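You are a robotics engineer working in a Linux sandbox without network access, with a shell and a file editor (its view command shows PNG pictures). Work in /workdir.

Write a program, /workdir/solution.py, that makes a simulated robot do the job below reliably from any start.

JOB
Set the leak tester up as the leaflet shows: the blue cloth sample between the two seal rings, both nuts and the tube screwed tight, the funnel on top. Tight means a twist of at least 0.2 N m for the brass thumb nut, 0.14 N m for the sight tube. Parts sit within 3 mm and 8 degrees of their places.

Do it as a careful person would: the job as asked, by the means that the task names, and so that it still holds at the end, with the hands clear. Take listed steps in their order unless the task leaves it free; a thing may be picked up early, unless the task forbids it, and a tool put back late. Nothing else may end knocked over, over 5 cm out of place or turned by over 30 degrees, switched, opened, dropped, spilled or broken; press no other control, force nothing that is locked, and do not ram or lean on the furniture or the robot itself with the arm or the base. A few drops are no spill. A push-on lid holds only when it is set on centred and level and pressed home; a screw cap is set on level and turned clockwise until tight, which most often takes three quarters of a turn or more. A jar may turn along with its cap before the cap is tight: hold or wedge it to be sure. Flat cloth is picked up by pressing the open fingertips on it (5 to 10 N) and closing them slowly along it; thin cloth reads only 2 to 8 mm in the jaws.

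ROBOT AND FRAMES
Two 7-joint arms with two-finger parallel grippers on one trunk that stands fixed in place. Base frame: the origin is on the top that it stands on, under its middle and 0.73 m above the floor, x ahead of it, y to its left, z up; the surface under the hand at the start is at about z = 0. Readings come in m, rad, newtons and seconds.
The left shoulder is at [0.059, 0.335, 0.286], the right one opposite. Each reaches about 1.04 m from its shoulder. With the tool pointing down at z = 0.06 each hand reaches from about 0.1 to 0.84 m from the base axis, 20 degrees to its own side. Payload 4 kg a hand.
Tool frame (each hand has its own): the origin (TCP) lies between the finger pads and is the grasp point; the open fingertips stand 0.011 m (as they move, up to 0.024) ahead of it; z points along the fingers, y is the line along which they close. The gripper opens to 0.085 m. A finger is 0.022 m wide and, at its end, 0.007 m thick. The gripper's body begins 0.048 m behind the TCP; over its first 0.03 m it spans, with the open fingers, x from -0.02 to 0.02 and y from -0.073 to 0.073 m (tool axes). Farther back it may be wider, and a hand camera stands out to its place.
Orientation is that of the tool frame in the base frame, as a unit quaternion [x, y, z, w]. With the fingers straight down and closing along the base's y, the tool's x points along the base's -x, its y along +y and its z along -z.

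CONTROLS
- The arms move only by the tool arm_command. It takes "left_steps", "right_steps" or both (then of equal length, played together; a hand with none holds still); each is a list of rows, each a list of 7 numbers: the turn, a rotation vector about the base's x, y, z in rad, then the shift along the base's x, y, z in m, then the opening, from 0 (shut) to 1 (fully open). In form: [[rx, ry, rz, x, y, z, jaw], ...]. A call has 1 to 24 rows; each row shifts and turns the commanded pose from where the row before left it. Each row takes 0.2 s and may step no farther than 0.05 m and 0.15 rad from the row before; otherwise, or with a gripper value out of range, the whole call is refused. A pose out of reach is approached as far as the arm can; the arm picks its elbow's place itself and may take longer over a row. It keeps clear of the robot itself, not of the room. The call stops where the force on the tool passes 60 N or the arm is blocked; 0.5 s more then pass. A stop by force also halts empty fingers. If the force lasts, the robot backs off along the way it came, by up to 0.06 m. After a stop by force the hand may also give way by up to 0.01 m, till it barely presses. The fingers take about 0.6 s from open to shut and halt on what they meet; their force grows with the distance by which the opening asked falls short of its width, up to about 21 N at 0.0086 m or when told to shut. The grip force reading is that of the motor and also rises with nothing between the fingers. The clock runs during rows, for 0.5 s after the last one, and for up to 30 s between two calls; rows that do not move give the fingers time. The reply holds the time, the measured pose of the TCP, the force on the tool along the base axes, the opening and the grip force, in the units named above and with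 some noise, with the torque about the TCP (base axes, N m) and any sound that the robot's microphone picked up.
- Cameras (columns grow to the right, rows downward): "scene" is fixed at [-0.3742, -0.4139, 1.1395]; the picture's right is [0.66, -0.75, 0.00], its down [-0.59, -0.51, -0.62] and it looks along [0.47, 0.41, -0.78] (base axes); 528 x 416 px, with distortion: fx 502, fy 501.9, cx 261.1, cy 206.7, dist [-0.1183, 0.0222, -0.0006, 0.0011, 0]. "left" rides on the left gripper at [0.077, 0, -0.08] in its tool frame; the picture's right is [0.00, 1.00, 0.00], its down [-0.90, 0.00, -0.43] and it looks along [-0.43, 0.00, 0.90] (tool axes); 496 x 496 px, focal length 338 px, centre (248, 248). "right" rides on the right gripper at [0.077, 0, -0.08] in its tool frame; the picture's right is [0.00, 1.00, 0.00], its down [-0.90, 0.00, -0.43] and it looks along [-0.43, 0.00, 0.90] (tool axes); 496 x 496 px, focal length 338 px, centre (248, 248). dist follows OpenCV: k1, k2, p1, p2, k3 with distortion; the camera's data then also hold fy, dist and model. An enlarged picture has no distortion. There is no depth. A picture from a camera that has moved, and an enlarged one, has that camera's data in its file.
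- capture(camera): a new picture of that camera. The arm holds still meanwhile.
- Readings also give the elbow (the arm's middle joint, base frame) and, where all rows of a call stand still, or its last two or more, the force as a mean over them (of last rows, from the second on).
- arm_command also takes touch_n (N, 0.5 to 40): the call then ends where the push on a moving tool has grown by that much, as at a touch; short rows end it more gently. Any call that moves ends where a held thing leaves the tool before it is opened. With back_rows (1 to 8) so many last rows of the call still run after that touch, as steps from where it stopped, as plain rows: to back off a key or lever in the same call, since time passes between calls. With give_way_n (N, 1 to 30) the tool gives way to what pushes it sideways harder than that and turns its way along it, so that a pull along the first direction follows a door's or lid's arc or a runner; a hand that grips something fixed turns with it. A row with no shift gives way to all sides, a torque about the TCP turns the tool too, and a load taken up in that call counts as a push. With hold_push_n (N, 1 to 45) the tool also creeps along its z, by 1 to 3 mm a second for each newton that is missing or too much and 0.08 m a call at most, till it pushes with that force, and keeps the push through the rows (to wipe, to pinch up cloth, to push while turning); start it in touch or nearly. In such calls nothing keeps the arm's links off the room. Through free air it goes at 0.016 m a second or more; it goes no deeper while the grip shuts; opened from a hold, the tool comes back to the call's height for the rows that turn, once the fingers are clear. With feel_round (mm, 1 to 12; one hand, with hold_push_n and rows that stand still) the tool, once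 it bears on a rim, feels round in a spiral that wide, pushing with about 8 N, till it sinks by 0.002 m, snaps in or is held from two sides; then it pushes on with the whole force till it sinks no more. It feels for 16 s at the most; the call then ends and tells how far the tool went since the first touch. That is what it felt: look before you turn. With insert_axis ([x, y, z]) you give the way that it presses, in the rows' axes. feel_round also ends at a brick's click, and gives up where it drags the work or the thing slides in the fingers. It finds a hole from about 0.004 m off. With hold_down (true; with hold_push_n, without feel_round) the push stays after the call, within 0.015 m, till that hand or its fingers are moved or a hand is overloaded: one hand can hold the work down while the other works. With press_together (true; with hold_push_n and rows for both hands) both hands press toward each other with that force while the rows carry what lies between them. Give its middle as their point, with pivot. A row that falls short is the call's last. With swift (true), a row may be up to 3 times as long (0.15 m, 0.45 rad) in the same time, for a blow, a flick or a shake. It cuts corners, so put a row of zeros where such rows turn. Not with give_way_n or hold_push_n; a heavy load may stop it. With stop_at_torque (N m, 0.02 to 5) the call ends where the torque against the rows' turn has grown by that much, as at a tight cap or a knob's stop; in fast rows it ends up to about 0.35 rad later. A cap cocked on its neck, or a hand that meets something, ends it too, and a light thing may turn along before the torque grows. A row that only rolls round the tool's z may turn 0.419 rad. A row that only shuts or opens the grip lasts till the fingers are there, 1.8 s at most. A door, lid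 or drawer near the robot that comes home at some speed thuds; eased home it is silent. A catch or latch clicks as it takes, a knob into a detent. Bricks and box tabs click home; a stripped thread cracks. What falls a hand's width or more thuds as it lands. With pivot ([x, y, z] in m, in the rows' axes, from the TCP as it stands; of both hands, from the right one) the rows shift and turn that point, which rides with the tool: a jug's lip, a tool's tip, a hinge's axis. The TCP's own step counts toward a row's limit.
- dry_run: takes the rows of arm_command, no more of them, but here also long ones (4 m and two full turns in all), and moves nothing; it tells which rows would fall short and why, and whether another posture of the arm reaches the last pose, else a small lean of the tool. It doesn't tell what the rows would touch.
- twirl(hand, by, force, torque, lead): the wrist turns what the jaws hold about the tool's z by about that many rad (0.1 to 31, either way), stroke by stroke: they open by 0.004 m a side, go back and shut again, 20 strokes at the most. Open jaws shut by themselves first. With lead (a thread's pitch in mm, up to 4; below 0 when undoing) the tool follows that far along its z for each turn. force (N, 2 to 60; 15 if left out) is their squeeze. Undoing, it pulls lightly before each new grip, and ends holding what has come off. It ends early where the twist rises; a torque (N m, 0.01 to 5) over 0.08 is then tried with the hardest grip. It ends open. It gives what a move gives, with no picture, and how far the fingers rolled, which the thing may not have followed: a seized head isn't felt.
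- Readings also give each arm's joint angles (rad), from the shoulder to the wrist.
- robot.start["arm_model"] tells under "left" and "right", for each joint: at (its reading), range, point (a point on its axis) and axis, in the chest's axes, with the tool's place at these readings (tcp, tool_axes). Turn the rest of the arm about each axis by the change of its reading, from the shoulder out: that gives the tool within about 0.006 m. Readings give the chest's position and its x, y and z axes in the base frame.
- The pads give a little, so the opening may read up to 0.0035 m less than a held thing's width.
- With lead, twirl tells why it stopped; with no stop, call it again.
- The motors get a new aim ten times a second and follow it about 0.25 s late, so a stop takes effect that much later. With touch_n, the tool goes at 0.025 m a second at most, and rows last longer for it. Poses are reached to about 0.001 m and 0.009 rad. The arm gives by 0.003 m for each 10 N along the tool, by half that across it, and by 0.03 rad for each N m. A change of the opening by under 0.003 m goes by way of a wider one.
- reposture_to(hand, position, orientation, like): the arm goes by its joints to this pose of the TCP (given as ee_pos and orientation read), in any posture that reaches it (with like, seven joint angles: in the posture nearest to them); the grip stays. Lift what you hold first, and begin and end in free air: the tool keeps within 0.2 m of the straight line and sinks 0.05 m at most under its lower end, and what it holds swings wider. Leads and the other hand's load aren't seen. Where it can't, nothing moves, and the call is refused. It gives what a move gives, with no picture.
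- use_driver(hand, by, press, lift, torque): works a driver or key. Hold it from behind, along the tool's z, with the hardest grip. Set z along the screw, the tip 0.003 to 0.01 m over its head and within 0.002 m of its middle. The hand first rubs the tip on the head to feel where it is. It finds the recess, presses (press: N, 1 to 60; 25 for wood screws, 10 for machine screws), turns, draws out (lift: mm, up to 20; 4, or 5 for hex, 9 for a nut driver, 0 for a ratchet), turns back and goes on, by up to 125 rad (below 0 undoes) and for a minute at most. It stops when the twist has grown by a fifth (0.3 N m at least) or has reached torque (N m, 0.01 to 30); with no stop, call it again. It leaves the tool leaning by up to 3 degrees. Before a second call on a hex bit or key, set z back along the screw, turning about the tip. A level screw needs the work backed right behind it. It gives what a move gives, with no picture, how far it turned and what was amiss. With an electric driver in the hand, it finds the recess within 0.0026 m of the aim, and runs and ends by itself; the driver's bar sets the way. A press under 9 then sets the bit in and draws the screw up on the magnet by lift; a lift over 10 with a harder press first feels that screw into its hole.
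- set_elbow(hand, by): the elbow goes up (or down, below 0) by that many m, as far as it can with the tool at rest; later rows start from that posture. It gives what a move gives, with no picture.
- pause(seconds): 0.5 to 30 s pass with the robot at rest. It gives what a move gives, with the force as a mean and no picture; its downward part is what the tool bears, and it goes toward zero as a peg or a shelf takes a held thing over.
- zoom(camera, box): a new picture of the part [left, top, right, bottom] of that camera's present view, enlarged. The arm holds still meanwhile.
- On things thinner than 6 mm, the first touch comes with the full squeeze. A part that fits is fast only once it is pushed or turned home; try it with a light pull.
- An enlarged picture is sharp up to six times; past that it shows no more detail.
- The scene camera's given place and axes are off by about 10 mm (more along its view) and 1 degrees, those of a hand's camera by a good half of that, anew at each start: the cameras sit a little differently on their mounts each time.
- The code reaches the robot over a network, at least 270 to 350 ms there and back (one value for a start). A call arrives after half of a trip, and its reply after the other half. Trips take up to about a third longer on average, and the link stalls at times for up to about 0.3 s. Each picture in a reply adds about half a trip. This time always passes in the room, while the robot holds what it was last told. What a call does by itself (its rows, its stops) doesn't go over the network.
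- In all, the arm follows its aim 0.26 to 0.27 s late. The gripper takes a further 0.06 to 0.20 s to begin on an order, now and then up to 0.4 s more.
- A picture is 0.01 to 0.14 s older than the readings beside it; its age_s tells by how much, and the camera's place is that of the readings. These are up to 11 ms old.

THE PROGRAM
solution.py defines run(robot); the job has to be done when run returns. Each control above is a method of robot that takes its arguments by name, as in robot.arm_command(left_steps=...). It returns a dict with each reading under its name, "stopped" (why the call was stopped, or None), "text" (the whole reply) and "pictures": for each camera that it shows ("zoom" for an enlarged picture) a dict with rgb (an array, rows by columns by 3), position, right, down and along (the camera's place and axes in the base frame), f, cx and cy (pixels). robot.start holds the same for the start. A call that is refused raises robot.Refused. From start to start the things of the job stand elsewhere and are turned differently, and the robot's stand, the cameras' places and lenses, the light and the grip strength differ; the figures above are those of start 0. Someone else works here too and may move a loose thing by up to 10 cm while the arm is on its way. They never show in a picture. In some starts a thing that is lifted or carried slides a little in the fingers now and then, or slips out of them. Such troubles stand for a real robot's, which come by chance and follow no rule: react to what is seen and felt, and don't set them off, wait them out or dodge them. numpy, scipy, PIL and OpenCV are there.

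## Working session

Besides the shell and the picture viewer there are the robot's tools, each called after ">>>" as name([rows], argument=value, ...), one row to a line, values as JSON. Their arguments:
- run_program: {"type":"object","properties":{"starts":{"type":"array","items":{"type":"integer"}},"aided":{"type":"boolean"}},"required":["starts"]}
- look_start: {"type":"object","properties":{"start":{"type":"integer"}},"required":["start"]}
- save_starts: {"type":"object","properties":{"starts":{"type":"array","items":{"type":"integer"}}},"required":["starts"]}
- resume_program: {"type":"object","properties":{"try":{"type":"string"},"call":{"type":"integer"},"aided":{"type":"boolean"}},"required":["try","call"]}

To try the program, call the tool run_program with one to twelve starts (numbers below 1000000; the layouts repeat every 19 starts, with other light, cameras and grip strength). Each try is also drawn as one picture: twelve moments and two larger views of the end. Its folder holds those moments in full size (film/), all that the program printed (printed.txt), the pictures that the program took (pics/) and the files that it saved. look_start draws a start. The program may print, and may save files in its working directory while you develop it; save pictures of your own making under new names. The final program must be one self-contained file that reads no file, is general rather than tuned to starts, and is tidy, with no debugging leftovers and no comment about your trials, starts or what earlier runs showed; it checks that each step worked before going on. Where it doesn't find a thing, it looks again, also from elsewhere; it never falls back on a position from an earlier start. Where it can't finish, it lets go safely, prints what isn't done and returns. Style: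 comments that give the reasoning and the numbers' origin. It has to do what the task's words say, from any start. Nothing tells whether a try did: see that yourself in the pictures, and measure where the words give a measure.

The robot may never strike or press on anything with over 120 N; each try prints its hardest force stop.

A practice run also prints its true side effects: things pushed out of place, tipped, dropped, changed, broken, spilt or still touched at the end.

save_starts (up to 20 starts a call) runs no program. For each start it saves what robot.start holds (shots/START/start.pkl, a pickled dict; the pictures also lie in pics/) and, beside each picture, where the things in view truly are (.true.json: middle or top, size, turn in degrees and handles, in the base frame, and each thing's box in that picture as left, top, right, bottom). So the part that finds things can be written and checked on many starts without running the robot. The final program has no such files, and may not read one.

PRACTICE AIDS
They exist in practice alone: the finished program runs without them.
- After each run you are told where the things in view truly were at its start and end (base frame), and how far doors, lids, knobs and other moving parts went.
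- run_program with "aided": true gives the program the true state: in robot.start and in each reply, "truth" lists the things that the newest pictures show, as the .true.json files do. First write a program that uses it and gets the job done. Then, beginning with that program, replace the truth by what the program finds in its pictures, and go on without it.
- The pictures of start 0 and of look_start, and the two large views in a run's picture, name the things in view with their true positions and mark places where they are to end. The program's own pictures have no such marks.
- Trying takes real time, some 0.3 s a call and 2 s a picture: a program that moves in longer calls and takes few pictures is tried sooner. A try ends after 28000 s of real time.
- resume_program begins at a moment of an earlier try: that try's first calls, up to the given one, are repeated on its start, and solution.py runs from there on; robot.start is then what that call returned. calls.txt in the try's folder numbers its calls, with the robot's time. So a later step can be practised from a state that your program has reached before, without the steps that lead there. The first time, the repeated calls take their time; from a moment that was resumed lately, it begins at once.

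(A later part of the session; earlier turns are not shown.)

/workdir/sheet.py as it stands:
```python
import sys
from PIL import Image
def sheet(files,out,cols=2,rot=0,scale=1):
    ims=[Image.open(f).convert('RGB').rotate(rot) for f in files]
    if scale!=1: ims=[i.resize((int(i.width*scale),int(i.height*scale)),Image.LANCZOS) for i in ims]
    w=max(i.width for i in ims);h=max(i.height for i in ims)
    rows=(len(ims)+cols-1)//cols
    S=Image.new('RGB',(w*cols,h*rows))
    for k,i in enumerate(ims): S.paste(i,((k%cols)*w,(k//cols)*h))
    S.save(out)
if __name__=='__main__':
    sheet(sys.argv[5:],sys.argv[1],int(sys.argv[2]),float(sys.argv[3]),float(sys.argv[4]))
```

View /workdir/v/a.png

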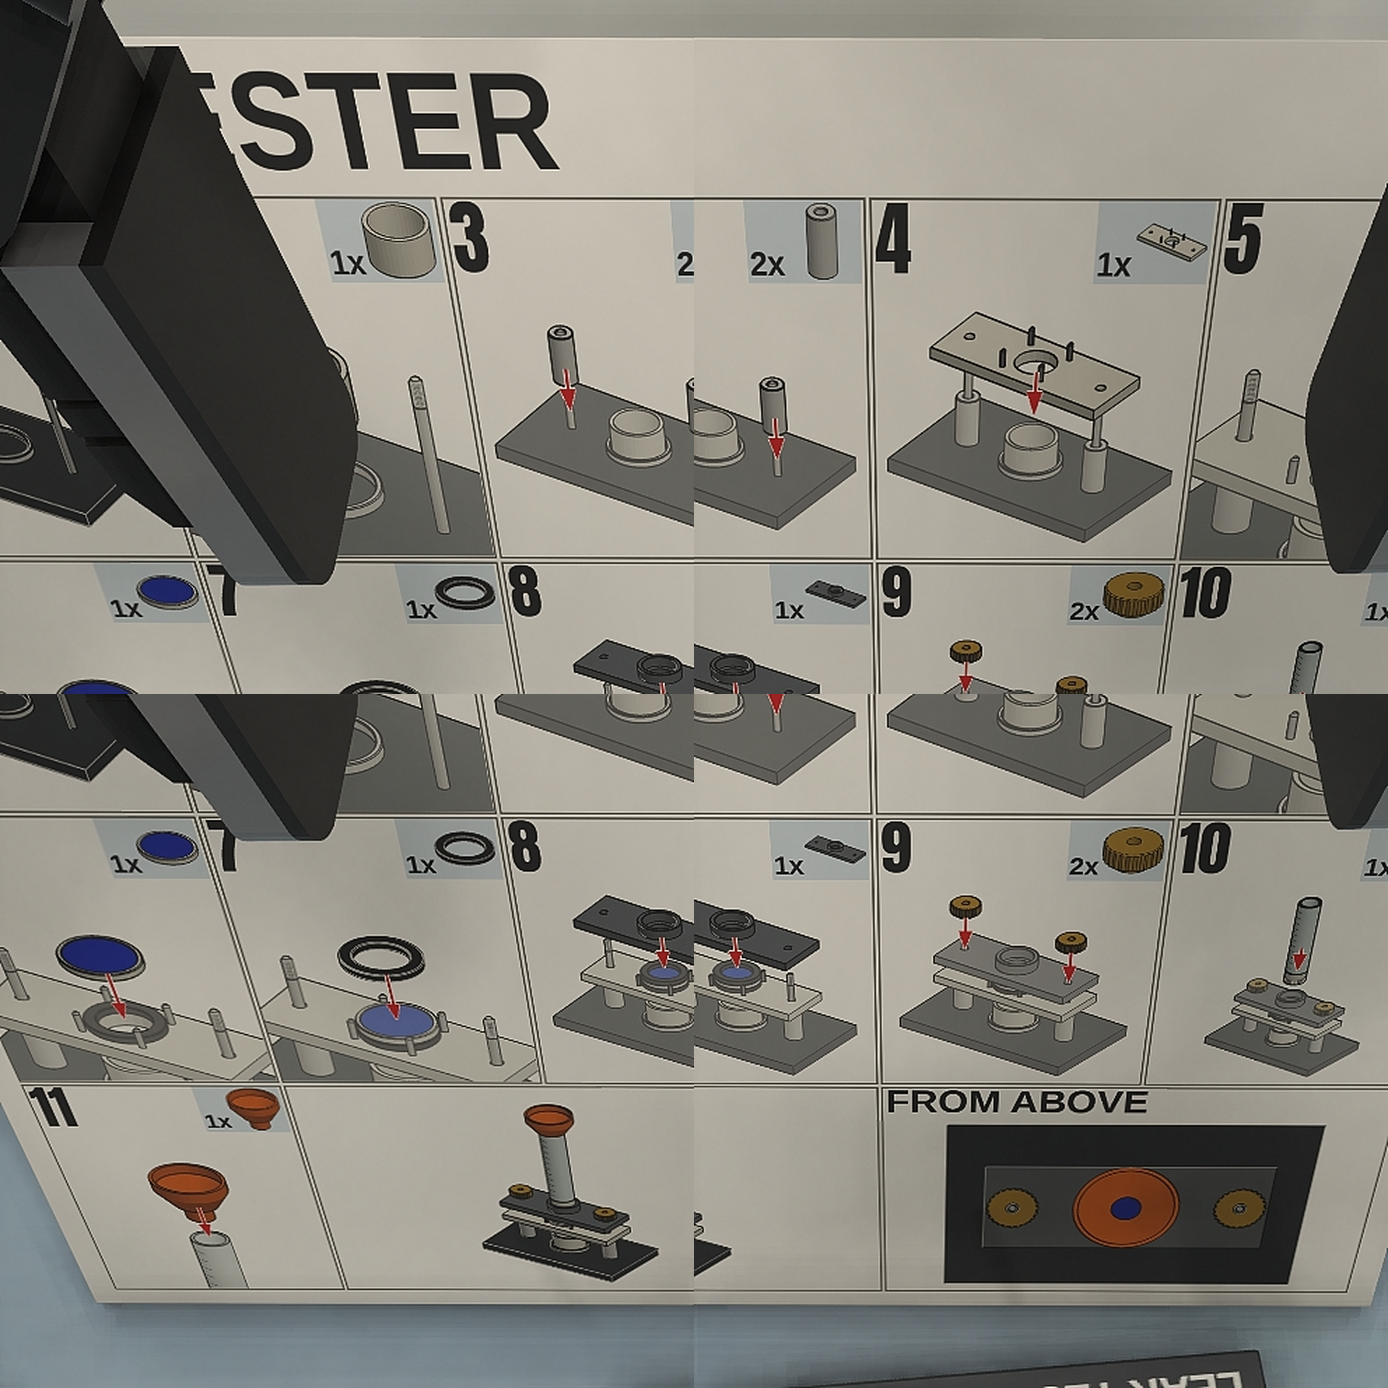

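View /workdir/v/b.png

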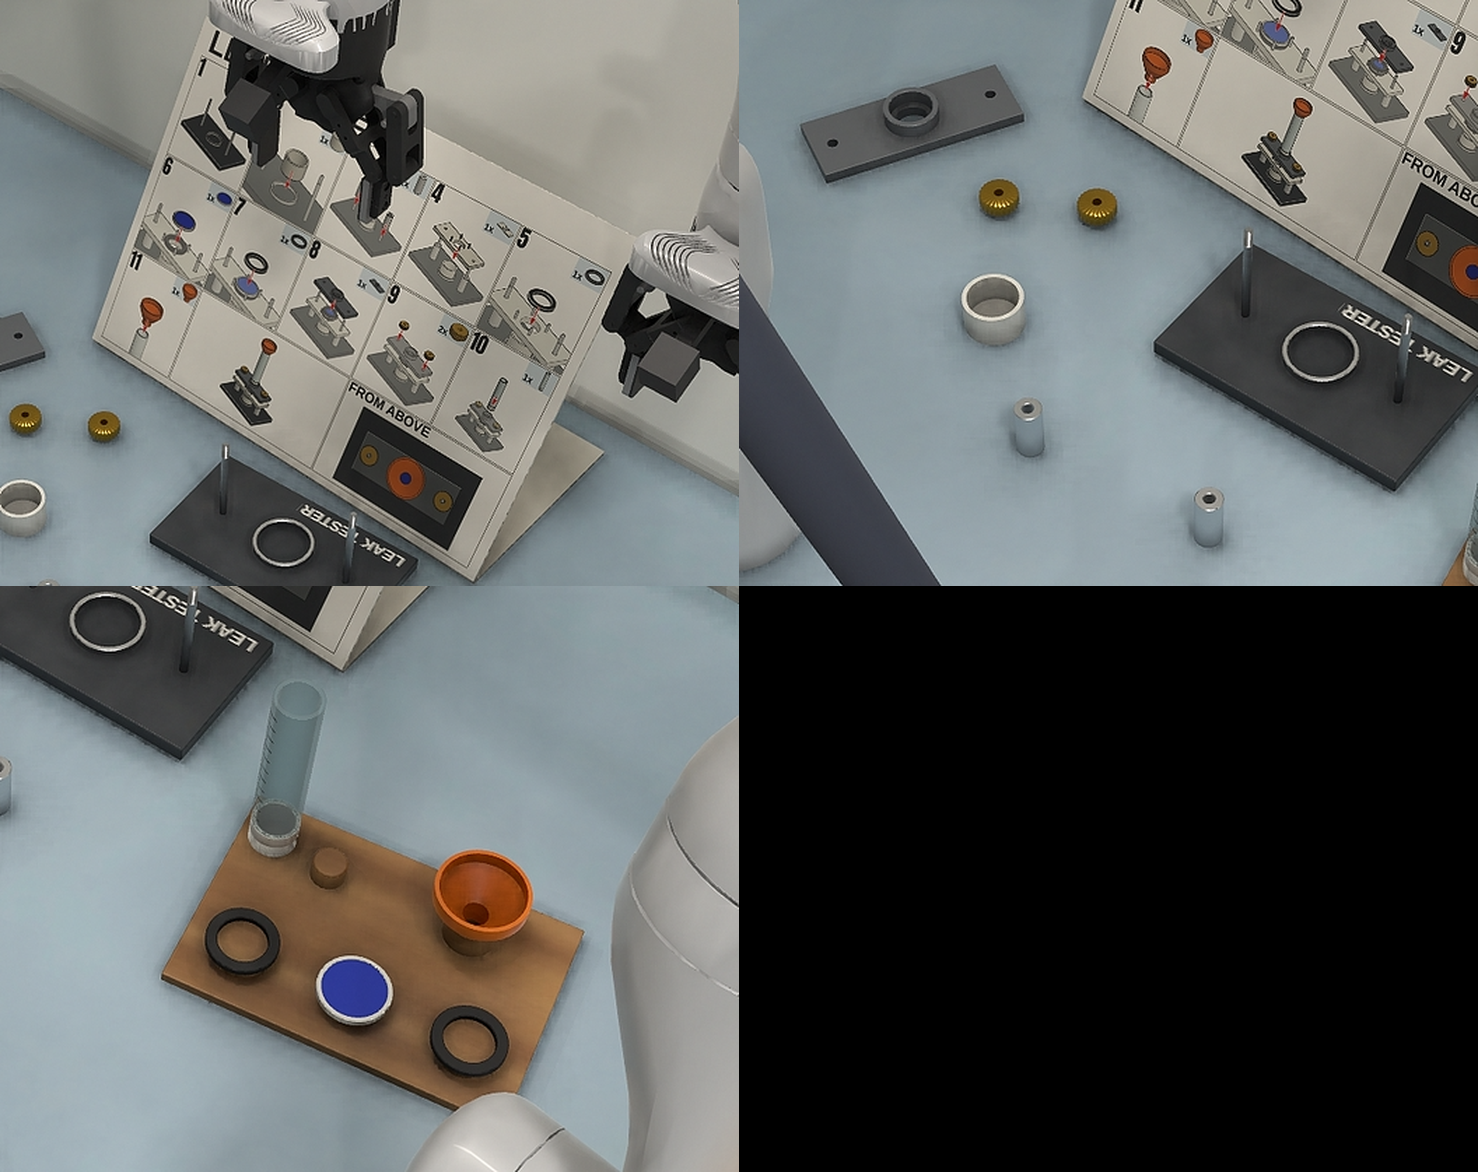

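View /workdir/v/c.png

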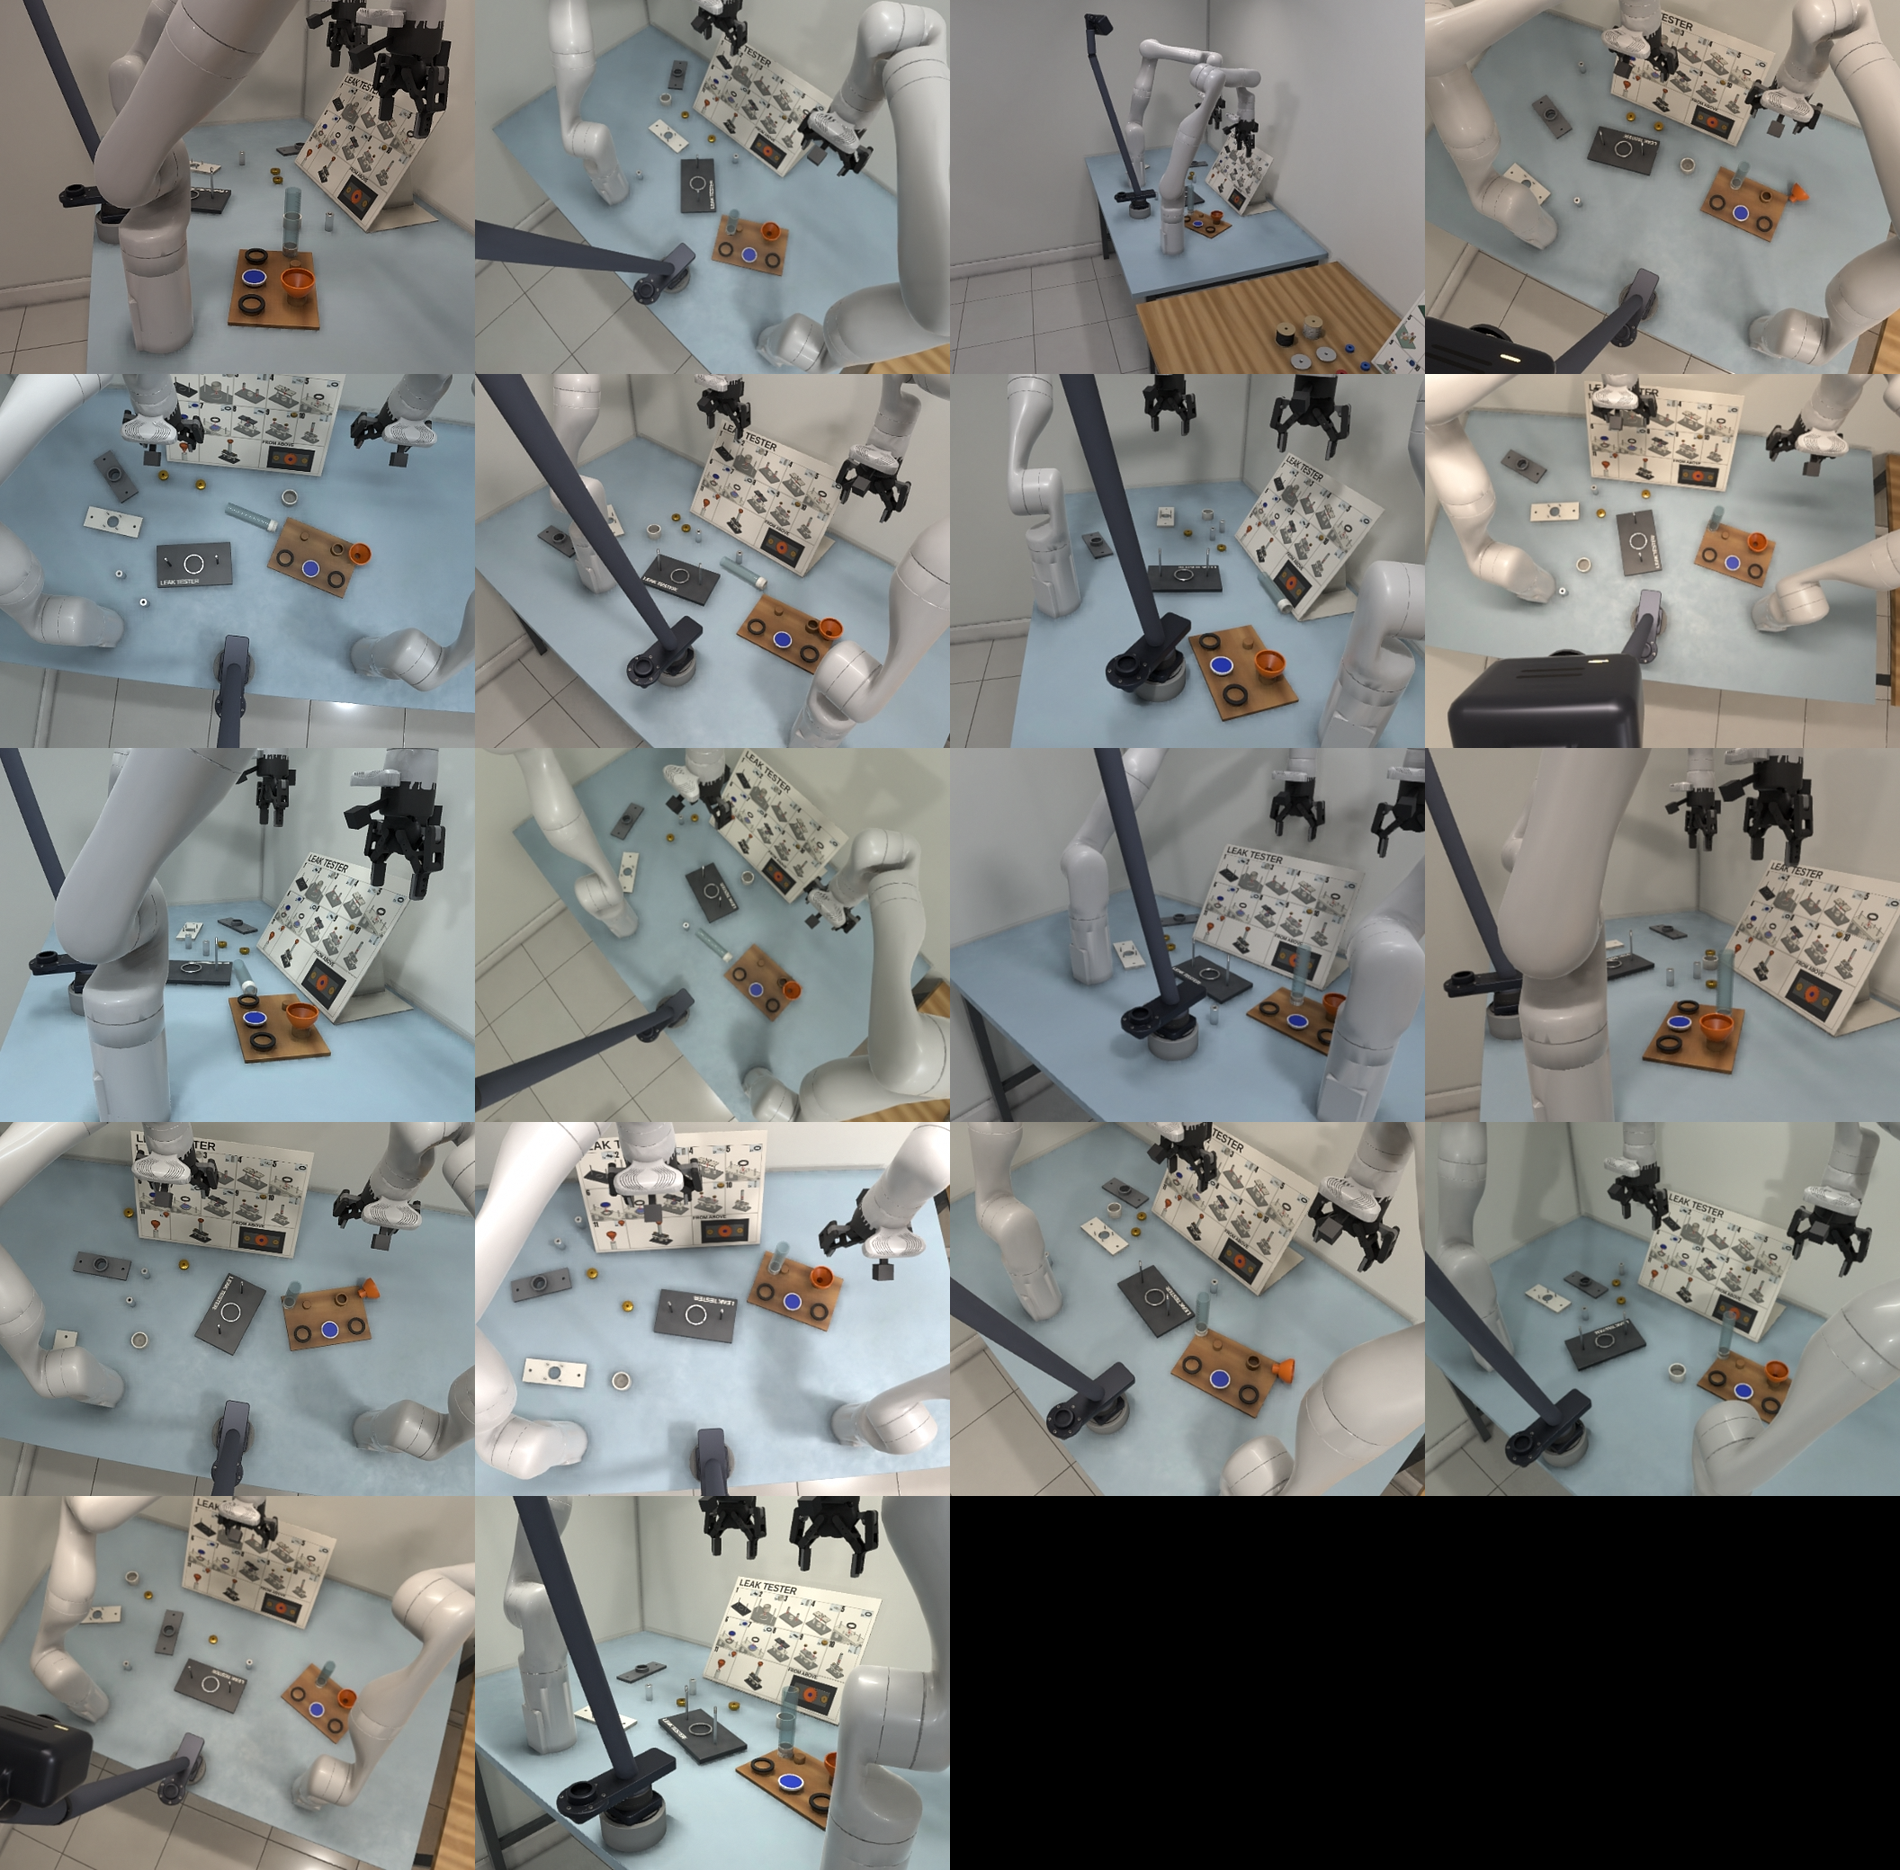

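```bash
cd /workdir; cat > tab.py <<'EOF'
import json,pickle,glob
for s in range(19):
    things={}
    for c in ['scene','left','right']:
        for t in json.load(open(f'shots/{s}/pics/000_{c}.true.json'))['things']:
            things[(t['name'],tuple(t['centre']))]=t
    st=pickle.load(open(f'shots/{s}/start.pkl','rb'))
    print('==',s,st['left_ee_pos'],st['right_ee_pos'],st['chest position'], st['arm_model']['left']['point'][0], st['arm_model']['right']['point'][0])
    for k in sorted(things):
        t=things[k]
        if t['name'] in('seal ring','sample hoop'): continue
        ex={a:b for a,b in t.items() if a not in('name','centre','size','yaw','tilt','foot_top_z','box')}
        print('  ',t['name'][:12],t['centre'],int(t['yaw']),t['tilt'] or '',(t['size'],t['foot_top_z']) if t['tilt'] or s==2 else '',ex or '')
EOF
python3 tab.py
```

```text
== 0 [0.4336, 0.153, 0.3485] [0.4341, -0.1518, 0.3233] [0.0001, 0.0, 0.2858] [0.06, 0.33, -0.1283] [0.06, -0.33, -0.1283]
   brass thumb  [0.358, 0.384, 0.007] -118   
   brass thumb  [0.396, 0.327, 0.007] 36   
   drip cup [0.279, 0.314, 0.013] 17   
   funnel [0.346, -0.182, 0.034] -77   
   parts board [0.3, -0.147, 0.014] -77   
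   sight tube [0.326, -0.054, 0.078] -104   
   socket plate [0.374, 0.485, 0.011] -25   
   spacer post [0.218, 0.225, 0.02] 91   
   spacer post [0.239, 0.094, 0.02] -11   
   tester base [0.387, 0.124, 0.049] 94   
   tester leafl [0.564, 0.198, 0.133] -91   
== 1 [0.5404, 0.0567, 0.3243] [0.4447, -0.3122, 0.3036] [0.0001, 0.0, 0.2859] [0.06, 0.33, -0.1283] [0.06, -0.33, -0.1283]
   brass thumb  [0.421, 0.15, 0.007] -110   
   brass thumb  [0.435, 0.21, 0.007] -99   
   drip cup [0.373, -0.077, 0.013] 80   
   funnel [0.283, -0.323, 0.034] -110   
   parts board [0.264, -0.268, 0.014] -110   
   pinned plate [0.22, 0.317, 0.011] -39   
   sight tube [0.324, -0.189, 0.078] 138   
   socket plate [0.579, 0.369, 0.011] -173   
   spacer post [0.363, 0.305, 0.02] 58   
   spacer post [0.445, -0.114, 0.02] 73   
   tester base [0.172, 0.106, 0.049] 153   
   tester leafl [0.611, 0.058, 0.133] -90   
== 2 [0.4708, 0.2716, 0.3681] [0.3542, -0.1267, 0.383] [0.0, -0.0001, 0.2858] [0.06, 0.33, -0.1283] [0.06, -0.33, -0.1283]
   brass thumb  [0.42, 0.242, 0.007] -9  ([0.027, 0.027, 0.014], [0.0, 0.014]) 
   brass thumb  [0.428, 0.384, 0.007] -46  ([0.027, 0.027, 0.014], [0.0, 0.014]) 
   drip cup [0.425, 0.483, 0.013] 86  ([0.041, 0.04, 0.026], [0.0, 0.026]) 
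   funnel [0.282, -0.122, 0.034] -60  ([0.056, 0.056, 0.044], [0.012, 0.056]) 
   parts board [0.227, -0.101, 0.014] -60  ([0.21, 0.145, 0.028], [0.0, 0.028]) 
   pinned plate [0.324, 0.361, 0.011] 90  ([0.15, 0.056, 0.022], [0.0, 0.023]) 
   sight tube [0.215, -0.029, 0.078] 139  ([0.03, 0.03, 0.14], [0.008, 0.148]) 
   socket plate [0.553, 0.551, 0.011] -142  ([0.15, 0.056, 0.021], [0.0, 0.021]) 
   spacer post [0.148, 0.306, 0.02] -164  ([0.018, 0.018, 0.04], [0.0, 0.04]) 
   spacer post [0.41, 0.125, 0.02] -141  ([0.018, 0.018, 0.04], [0.0, 0.04]) 
   tester base [0.258, 0.151, 0.049] 46  ([0.19, 0.11, 0.098], [0.0, 0.098]) 
   tester leafl [0.569, 0.18, 0.133] -90  ([0.42, 0.193, 0.265], [0.0, 0.265]) 
== 3 [0.4252, 0.1751, 0.3369] [0.4163, -0.1958, 0.33] [0.0001, -0.0, 0.2859] [0.06, 0.33, -0.1283] [0.06, -0.33, -0.1283]
   brass thumb  [0.347, 0.303, 0.007] -62   
   brass thumb  [0.376, 0.358, 0.007] 83   
   funnel [0.299, -0.202, 0.034] -60   
   parts board [0.244, -0.182, 0.014] -60   
   pinned plate [0.106, 0.518, 0.011] 36   
   sight tube [0.218, -0.084, 0.078] 169   
   socket plate [0.434, 0.483, 0.011] 176   
   spacer post [0.11, 0.121, 0.02] -135   
   spacer post [0.355, 0.254, 0.02] 114   
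   tester base [0.255, 0.097, 0.049] -82   
   tester leafl [0.516, 0.042, 0.133] -87   
== 4 [0.4274, 0.1702, 0.3637] [0.4419, -0.1276, 0.3389] [0.0, -0.0001, 0.2859] [0.06, 0.33, -0.1283] [0.06, -0.33, -0.1283]
   brass thumb  [0.479, 0.257, 0.007] -105   
   brass thumb  [0.483, 0.166, 0.007] -75   
   drip cup [0.399, 0.037, 0.013] 137   
   funnel [0.444, -0.278, 0.019] -127 62 ([0.056, 0.056, 0.044], [-0.022, 0.061]) 
   parts board [0.366, -0.153, 0.014] -92   
   pinned plate [0.158, 0.437, 0.011] 75   
   sight tube [0.405, -0.109, 0.078] -92   
   socket plate [0.384, 0.482, 0.011] 62   
   spacer post [0.173, 0.269, 0.02] 99   
   spacer post [0.571, 0.474, 0.02] -133   
   tester base [0.37, 0.226, 0.049] 98   
   tester leafl [0.62, 0.14, 0.133] -92   
== 5 [0.4241, 0.1778, 0.3079] [0.4824, -0.2508, 0.2848] [-0.0001, 0.0, 0.2856] [0.06, 0.33, -0.1283] [0.06, -0.33, -0.1283]
   brass thumb  [0.462, 0.14, 0.007] 60   
   brass thumb  [0.478, 0.243, 0.007] -175   
   drip cup [0.447, -0.099, 0.013] -99   
   funnel [0.308, -0.283, 0.03] -59   
   parts board [0.298, -0.178, 0.014] -107   
   pinned plate [0.335, 0.358, 0.011] -97   
   sight tube [0.383, -0.004, 0.015] 163 90 ([0.03, 0.03, 0.14], [-0.007, 0.036]) 
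   socket plate [0.465, 0.374, 0.011] 41   
   spacer post [0.131, 0.238, 0.02] -64   
   spacer post [0.195, 0.309, 0.02] -174   
   tester base [0.243, 0.128, 0.049] -81   
   tester leafl [0.619, 0.03, 0.133] -90   
== 6 [0.4788, 0.2572, 0.2998] [0.4276, -0.1691, 0.3007] [0.0, -0.0, 0.2858] [0.06, 0.33, -0.1283] [0.06, -0.33, -0.1283]
   brass thumb  [0.354, 0.291, 0.007] -89   
   brass thumb  [0.37, 0.348, 0.007] -100   
   drip cup [0.275, 0.348, 0.013] 48   
   funnel [0.295, -0.229, 0.03] -162   
   parts board [0.249, -0.146, 0.014] -82   
   pinned plate [0.221, 0.496, 0.011] -115   
   sight tube [0.321, 0.048, 0.015] -178 90 ([0.03, 0.03, 0.14], [-0.003, 0.033]) 
   socket plate [0.068, 0.541, 0.011] -85   
   spacer post [0.344, 0.231, 0.02] 23   
   spacer post [0.355, 0.089, 0.02] 26   
   tester base [0.197, 0.167, 0.049] -73   
   tester leafl [0.519, 0.13, 0.133] -90   
== 7 [0.4629, 0.2848, 0.3412] [0.3612, -0.1044, 0.3669] [-0.0001, 0.0001, 0.2858] [0.06, 0.33, -0.1283] [0.06, -0.33, -0.1283]
   brass thumb  [0.5, 0.13, 0.007] -168   
   brass thumb  [0.528, 0.264, 0.007] -133   
   drip cup [0.675, 0.275, 0.013] -77   
   funnel [0.105, -0.171, 0.034] -132   
   parts board [0.108, -0.113, 0.014] -132   
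   pinned plate [0.596, 0.397, 0.011] -147   
   sight tube [0.366, -0.084, 0.015] 136 90 ([0.03, 0.03, 0.14], [-0.004, 0.033]) 
   socket plate [0.319, 0.46, 0.011] -120   
   spacer post [0.544, 0.185, 0.02] -135   
   spacer post [0.608, 0.184, 0.02] 175   
   tester base [0.304, 0.138, 0.049] 123   
   tester leafl [0.518, -0.084, 0.133] -134   
== 8 [0.4479, 0.1036, 0.2923] [0.3614, -0.2844, 0.3445] [0.0001, 0.0, 0.2857] [0.06, 0.33, -0.1283] [0.06, -0.33, -0.1283]
   brass thumb  [0.305, 0.188, 0.007] -114   
   brass thumb  [0.383, 0.061, 0.007] -157   
   drip cup [0.137, 0.209, 0.013] 97   
   funnel [0.257, -0.278, 0.034] -103   
   parts board [0.231, -0.226, 0.014] -103   
   pinned plate [0.294, 0.332, 0.011] -81   
   sight tube [0.299, -0.151, 0.078] -97   
   socket plate [0.439, 0.469, 0.011] -114   
   spacer post [0.051, 0.253, 0.02] 106   
   spacer post [0.373, 0.217, 0.02] 15   
   tester base [0.227, 0.062, 0.049] 16   
   tester leafl [0.519, 0.03, 0.133] -90   
== 9 [0.4339, 0.1524, 0.3511] [0.4672, -0.2776, 0.283] [-0.0001, 0.0, 0.2859] [0.06, 0.33, -0.1283] [0.06, -0.33, -0.1283]
   brass thumb  [0.339, 0.246, 0.007] -176   
   brass thumb  [0.384, 0.183, 0.007] -39   
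   funnel [0.354, -0.223, 0.034] -99   
   parts board [0.324, -0.172, 0.014] -99   
   pinned plate [0.276, 0.393, 0.011] -112   
   sight tube [0.326, 0.014, 0.015] 173 90 ([0.03, 0.03, 0.14], [-0.005, 0.034]) 
   socket plate [0.434, 0.409, 0.011] -72   
   spacer post [0.246, 0.262, 0.02] 128   
   spacer post [0.282, 0.2, 0.02] -23   
   tester base [0.219, 0.086, 0.049] 160   
   tester leafl [0.526, 0.005, 0.133] -90   
== 10 [0.3718, 0.2706, 0.3826] [0.4527, -0.081, 0.2747] [-0.0001, 0.0, 0.2859] [0.06, 0.33, -0.1283] [0.06, -0.33, -0.1283]
   brass thumb  [0.375, 0.479, 0.007] -166   
   brass thumb  [0.494, 0.486, 0.007] -17   
   drip cup [0.474, 0.18, 0.013] -71   
   funnel [0.315, -0.187, 0.031] -161 6 ([0.056, 0.056, 0.044], [0.005, 0.056]) 
   parts board [0.276, -0.112, 0.014] -85   
   pinned plate [0.178, 0.473, 0.011] 44   
   sight tube [0.233, 0.078, 0.015] -173 90 ([0.03, 0.03, 0.14], [-0.002, 0.032]) 
   socket plate [0.301, 0.644, 0.011] 23   
   spacer post [0.205, 0.182, 0.02] -153   
   spacer post [0.447, 0.505, 0.02] 54   
   tester base [0.349, 0.223, 0.049] 76   
   tester leafl [0.619, 0.23, 0.133] -90   
== 11 [0.5402, 0.0584, 0.3223] [0.3771, -0.263, 0.3538] [-0.0001, -0.0001, 0.2858] [0.06, 0.33, -0.1283] [0.06, -0.33, -0.1283]
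   brass thumb  [0.29, 0.28, 0.007] -58   
   brass thumb  [0.323, 0.334, 0.007] -90   
   funnel [0.276, -0.211, 0.034] -93   
   parts board [0.241, -0.164, 0.014] -93   
   pinned plate [0.185, 0.341, 0.011] -117   
   sight tube [0.28, -0.121, 0.078] -93   
   socket plate [0.455, 0.396, 0.011] 148   
   spacer post [0.107, -0.019, 0.02] 70   
   tester base [0.233, 0.093, 0.049] -98   
   tester leafl [0.47, 0.065, 0.133] -91   
== 12 [0.5133, 0.266, 0.2994] [0.4208, -0.1861, 0.3177] [-0.0001, -0.0, 0.2857] [0.06, 0.33, -0.1283] [0.06, -0.33, -0.1283]
   brass thumb  [0.429, 0.024, 0.007] -2   
   brass thumb  [0.526, 0.217, 0.007] -91   
   drip cup [0.483, 0.134, 0.013] -86   
   funnel [0.314, -0.208, 0.034] -128   
   parts board [0.312, -0.15, 0.014] -128   
   pinned plate [0.245, 0.393, 0.011] -169   
   sight tube [0.369, -0.137, 0.078] -128   
   socket plate [0.498, 0.467, 0.011] -79   
   spacer post [0.346, 0.072, 0.02] -115   
   spacer post [0.422, 0.087, 0.02] 147   
   tester base [0.242, 0.208, 0.049] -164   
   tester leafl [0.621, -0.048, 0.133] -90   
== 13 [0.4274, 0.1694, 0.3701] [0.4186, -0.1907, 0.3516] [-0.0001, 0.0002, 0.2858] [0.06, 0.33, -0.1283] [0.06, -0.33, -0.1283]
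   brass thumb  [0.409, 0.199, 0.007] -69   
   brass thumb  [0.536, 0.38, 0.007] -18   
   drip cup [0.188, 0.267, 0.013] 2   
   funnel [0.408, -0.284, 0.023] 46 76 ([0.056, 0.056, 0.044], [-0.02, 0.067]) 
   parts board [0.327, -0.188, 0.014] -73   
   pinned plate [0.108, 0.46, 0.011] 3   
   sight tube [0.346, -0.088, 0.078] -138   
   socket plate [0.373, 0.417, 0.011] -92   
   spacer post [0.283, 0.312, 0.02] -122   
   spacer post [0.365, 0.29, 0.02] -18   
   tester base [0.297, 0.054, 0.049] 162   
   tester leafl [0.568, 0.127, 0.133] -89   
== 14 [0.4547, 0.0685, 0.3835] [0.3695, -0.2736, 0.3249] [-0.0, -0.0001, 0.2858] [0.06, 0.33, -0.1283] [0.06, -0.33, -0.1283]
   brass thumb  [0.376, 0.183, 0.007] 63   
   brass thumb  [0.467, 0.272, 0.007] -21   
   drip cup [0.193, 0.199, 0.013] -133   
   funnel [0.41, -0.292, 0.034] -115   
   parts board [0.395, -0.236, 0.014] -115   
   pinned plate [0.221, 0.362, 0.011] 82   
   sight tube [0.453, -0.185, 0.078] -91   
   socket plate [0.446, 0.405, 0.011] -79   
   spacer post [0.548, 0.354, 0.02] -56   
   spacer post [0.605, 0.304, 0.02] 20   
   tester base [0.342, 0.017, 0.049] 78   
   tester leafl [0.621, 0.054, 0.133] -90   
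== 15 [0.418, 0.1916, 0.275] [0.423, -0.1813, 0.3389] [0.0, 0.0001, 0.2857] [0.06, 0.33, -0.1283] [0.06, -0.33, -0.1283]
   brass thumb  [0.382, 0.358, 0.007] -77   
   brass thumb  [0.435, 0.395, 0.007] -90   
   drip cup [0.39, 0.464, 0.013] -157   
   funnel [0.34, -0.2, 0.023] -14 76 ([0.056, 0.056, 0.044], [-0.015, 0.062]) 
   parts board [0.26, -0.108, 0.014] -74   
   pinned plate [0.31, 0.411, 0.011] 90   
   sight tube [0.286, 0.002, 0.078] -75   
   socket plate [0.468, 0.515, 0.011] 97   
   spacer post [0.142, 0.436, 0.02] -17   
   spacer post [0.397, 0.068, 0.02] 119   
   tester base [0.268, 0.145, 0.049] 81   
   tester leafl [0.565, 0.187, 0.133] -91   
== 16 [0.4367, 0.144, 0.298] [0.4649, -0.2816, 0.3415] [-0.0, 0.0001, 0.2858] [0.06, 0.33, -0.1283] [0.06, -0.33, -0.1283]
   brass thumb  [0.424, 0.22, 0.007] -86   
   brass thumb  [0.479, 0.291, 0.007] 178   
   drip cup [0.3, -0.075, 0.013] -129   
   funnel [0.424, -0.274, 0.034] -87   
   parts board [0.384, -0.23, 0.014] -87   
   pinned plate [0.297, 0.405, 0.011] 92   
   sight tube [0.424, -0.131, 0.078] 148   
   socket plate [0.418, 0.366, 0.011] -91   
   spacer post [0.309, 0.252, 0.02] -177   
   spacer post [0.535, 0.317, 0.02] 33   
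   tester base [0.267, 0.135, 0.049] 156   
   tester leafl [0.619, 0.03, 0.133] -90   
== 17 [0.5415, 0.0469, 0.3206] [0.5109, -0.5361, 0.2927] [0.0, 0.0001, 0.286] [0.06, 0.33, -0.1283] [0.06, -0.33, -0.1283]
   brass thumb  [0.385, 0.086, 0.007] 36   
   brass thumb  [0.454, 0.343, 0.007] 20   
   drip cup [0.49, 0.418, 0.013] -149   
   funnel [0.339, -0.347, 0.034] -111   
   parts board [0.321, -0.291, 0.014] -111   
   pinned plate [0.33, 0.465, 0.011] 114   
   sight tube [0.372, -0.263, 0.078] -111   
   socket plate [0.36, 0.224, 0.011] -169   
   spacer post [0.205, 0.287, 0.02] -130   
   spacer post [0.344, -0.048, 0.02] 121   
   tester base [0.244, 0.035, 0.049] 90   
   tester leafl [0.621, 0.047, 0.133] -90   
== 18 [0.4314, 0.1586, 0.3661] [0.3628, -0.0996, 0.3688] [0.0, 0.0, 0.2859] [0.06, 0.33, -0.1283] [0.06, -0.33, -0.1283]
   brass thumb  [0.365, 0.256, 0.007] -83   
   brass thumb  [0.433, 0.149, 0.007] 90   
   drip cup [0.439, 0.008, 0.013] -145   
   funnel [0.309, -0.185, 0.034] -101   
   parts board [0.28, -0.134, 0.014] -101   
   pinned plate [0.191, 0.333, 0.011] 100   
   sight tube [0.33, -0.062, 0.078] -121   
   socket plate [0.439, 0.49, 0.011] -175   
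   spacer post [0.334, 0.34, 0.02] 126   
   spacer post [0.432, 0.282, 0.02] 3   
   tester base [0.28, 0.117, 0.049] -108   
   tester leafl [0.617, 0.125, 0.133] -92   
```

```bash
cd /workdir; python3 - <<'EOF'
import pickle,numpy as np
from scipy.spatial.transform import Rotation as R
for s in range(19):
    st=pickle.load(open(f'shots/{s}/start.pkl','rb'))
    o=[]
    for h in ['left','right']:
        p=st['pictures'][h]
        Rt=R.from_quat(st[h+'_orientation']).as_matrix()
        o.append((np.round(Rt.T@(np.array(p['position'])-st[h+'_ee_pos']),4).tolist(),np.round(Rt.T@p['along'],3).tolist(),p['f'],p['cx'],p['rgb'].shape[:2],p.get('dist')))
    print(s,o[0],o[1][0],o[1][2],st['left_orientation'],st['right_orientation'], st['pictures']['scene'].get('model'))
print(st['pictures']['left'].keys(), type(st['left_ee_pos']))
EOF
python3 -c "import cv2,scipy,numpy;print(cv2.__version__,scipy.__version__,numpy.__version__)"; pip list 2>/dev/null | head -40; free -g
python3 sheet.py v/c.png 5 0 0.7 $(for i in $(seq 1 10); do echo shots/$i/pics/000_left.png shots/$i/pics/000_right.png; done)
```

```text
0 ([0.0763, 0.0008, -0.0796], [-0.431, -0.001, 0.902], 337.7, 248.0, (496, 496), None) [0.0765, 0.001, -0.08] 337.7 [0.0, 1.0, 0.0, 0.0] [0.0, 1.0, 0.0, 0.0] radial
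1 ([0.0776, -0.0007, -0.0798], [-0.43, -0.0, 0.903], 337.7, 248.0, (496, 496), None) [0.0773, -0.0007, -0.0798] 337.7 [0.0, 1.0, 0.0, 0.0] [0.0, 1.0, 0.0, 0.0] radial
2 ([0.0765, 0.0008, -0.0798], [-0.429, 0.0, 0.903], 337.7, 248.0, (496, 496), None) [0.0768, 0.0007, -0.08] 337.7 [0.0, 1.0, 0.0, 0.001] [0.0, 1.0, 0.0, 0.0] radial
3 ([0.0775, 0.0004, -0.08], [-0.43, 0.0, 0.903], 337.7, 248.0, (496, 496), None) [0.0774, 0.0006, -0.0799] 337.7 [0.0, 1.0, 0.0, 0.0] [0.0, 1.0, 0.001, 0.001] radial
4 ([0.0772, 0.0007, -0.0796], [-0.43, 0.0, 0.903], 337.7, 248.0, (496, 496), None) [0.0772, 0.0009, -0.08] 337.7 [0.0, 1.0, 0.0, 0.0] [0.0, 1.0, 0.0, 0.0] radial
5 ([0.0766, -0.0008, -0.0797], [-0.43, 0.0, 0.903], 337.7, 248.0, (496, 496), None) [0.0765, -0.0007, -0.0798] 337.7 [0.0, 1.0, 0.0, 0.0] [0.0, 1.0, 0.0, 0.0] radial
6 ([0.0762, -0.0001, -0.0797], [-0.43, 0.0, 0.903], 337.7, 248.0, (496, 496), None) [0.0762, 0.0001, -0.0795] 337.7 [0.0, 1.0, 0.0, 0.0] [0.0, 1.0, 0.0, 0.0] radial
7 ([0.0762, 0.0002, -0.0797], [-0.43, -0.001, 0.903], 337.7, 248.0, (496, 496), None) [0.0759, 0.0003, -0.08] 337.7 [0.0, 1.0, 0.0, 0.0] [0.0, 1.0, 0.0, 0.0] radial
8 ([0.0765, 0.0012, -0.0796], [-0.432, 0.0, 0.902], 337.7, 248.0, (496, 496), None) [0.0769, 0.0007, -0.0799] 337.7 [0.0, 1.0, 0.0, 0.0] [0.0, 1.0, 0.0, 0.0] radial
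9 ([0.0772, 0.0009, -0.0798], [-0.429, 0.0, 0.903], 337.7, 248.0, (496, 496), None) [0.0771, 0.0007, -0.0796] 337.7 [0.0, 1.0, 0.0, 0.0] [0.0, 1.0, 0.0, 0.0] radial
10 ([0.0761, -0.0001, -0.0796], [-0.43, -0.0, 0.903], 337.7, 248.0, (496, 496), None) [0.0763, 0.0, -0.08] 337.7 [-0.001, 1.0, 0.0, 0.0] [0.0, 1.0, 0.0, 0.0] radial
11 ([0.0765, 0.0005, -0.0798], [-0.43, 0.001, 0.903], 337.7, 248.0, (496, 496), None) [0.0765, 0.0005, -0.0799] 337.7 [0.0, 1.0, 0.0, 0.0] [0.0, 1.0, 0.0, 0.0] radial
12 ([0.0765, 0.0008, -0.0796], [-0.431, -0.002, 0.902], 337.7, 248.0, (496, 496), None) [0.0768, 0.0007, -0.0798] 337.7 [-0.001, 1.0, 0.0, 0.0] [0.0, 1.0, 0.0, 0.0] radial
13 ([0.0773, 0.0005, -0.0797], [-0.429, -0.001, 0.903], 337.7, 248.0, (496, 496), None) [0.0778, 0.0005, -0.08] 337.7 [-0.001, 1.0, 0.0, 0.0] [0.0, 1.0, 0.001, 0.001] radial
14 ([0.0771, -0.0008, -0.0798], [-0.43, -0.0, 0.903], 337.7, 248.0, (496, 496), None) [0.0771, -0.0006, -0.0798] 337.7 [0.0, 1.0, 0.0, 0.0] [0.0, 1.0, 0.0, 0.0] radial
15 ([0.0765, -0.0005, -0.0798], [-0.429, -0.001, 0.903], 337.7, 248.0, (496, 496), None) [0.0766, -0.0003, -0.0797] 337.7 [-0.001, 1.0, 0.0, 0.0] [0.0, 1.0, 0.001, 0.001] radial
16 ([0.077, 0.0007, -0.0798], [-0.43, 0.002, 0.903], 337.7, 248.0, (496, 496), None) [0.0766, 0.0005, -0.0797] 337.7 [0.0, 1.0, 0.0, 0.0] [0.0, 1.0, 0.0, 0.0] radial
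17 ([0.0779, -0.0006, -0.0795], [-0.43, 0.0, 0.903], 337.7, 248.0, (496, 496), None) [0.0777, -0.0006, -0.0798] 337.7 [0.0, 1.0, 0.0, 0.0] [0.0, 1.0, 0.0, 0.001] radial
18 ([0.0762, -0.0008, -0.0796], [-0.43, 0.002, 0.903], 337.7, 248.0, (496, 496), None) [0.0762, -0.0005, -0.0796] 337.7 [0.0, 1.0, 0.0, 0.0] [0.0, 1.0, 0.0, 0.0] radial
dict_keys(['position', 'right', 'down', 'along', 'f', 'cx', 'cy', 'age_s', 'rgb']) <class 'list'>
4.12.0 1.16.1 2.3.5
               total        used        free      shared  buff/cache   available
Mem:               3           0           3           0           0           3
Swap:              0           0           0
```

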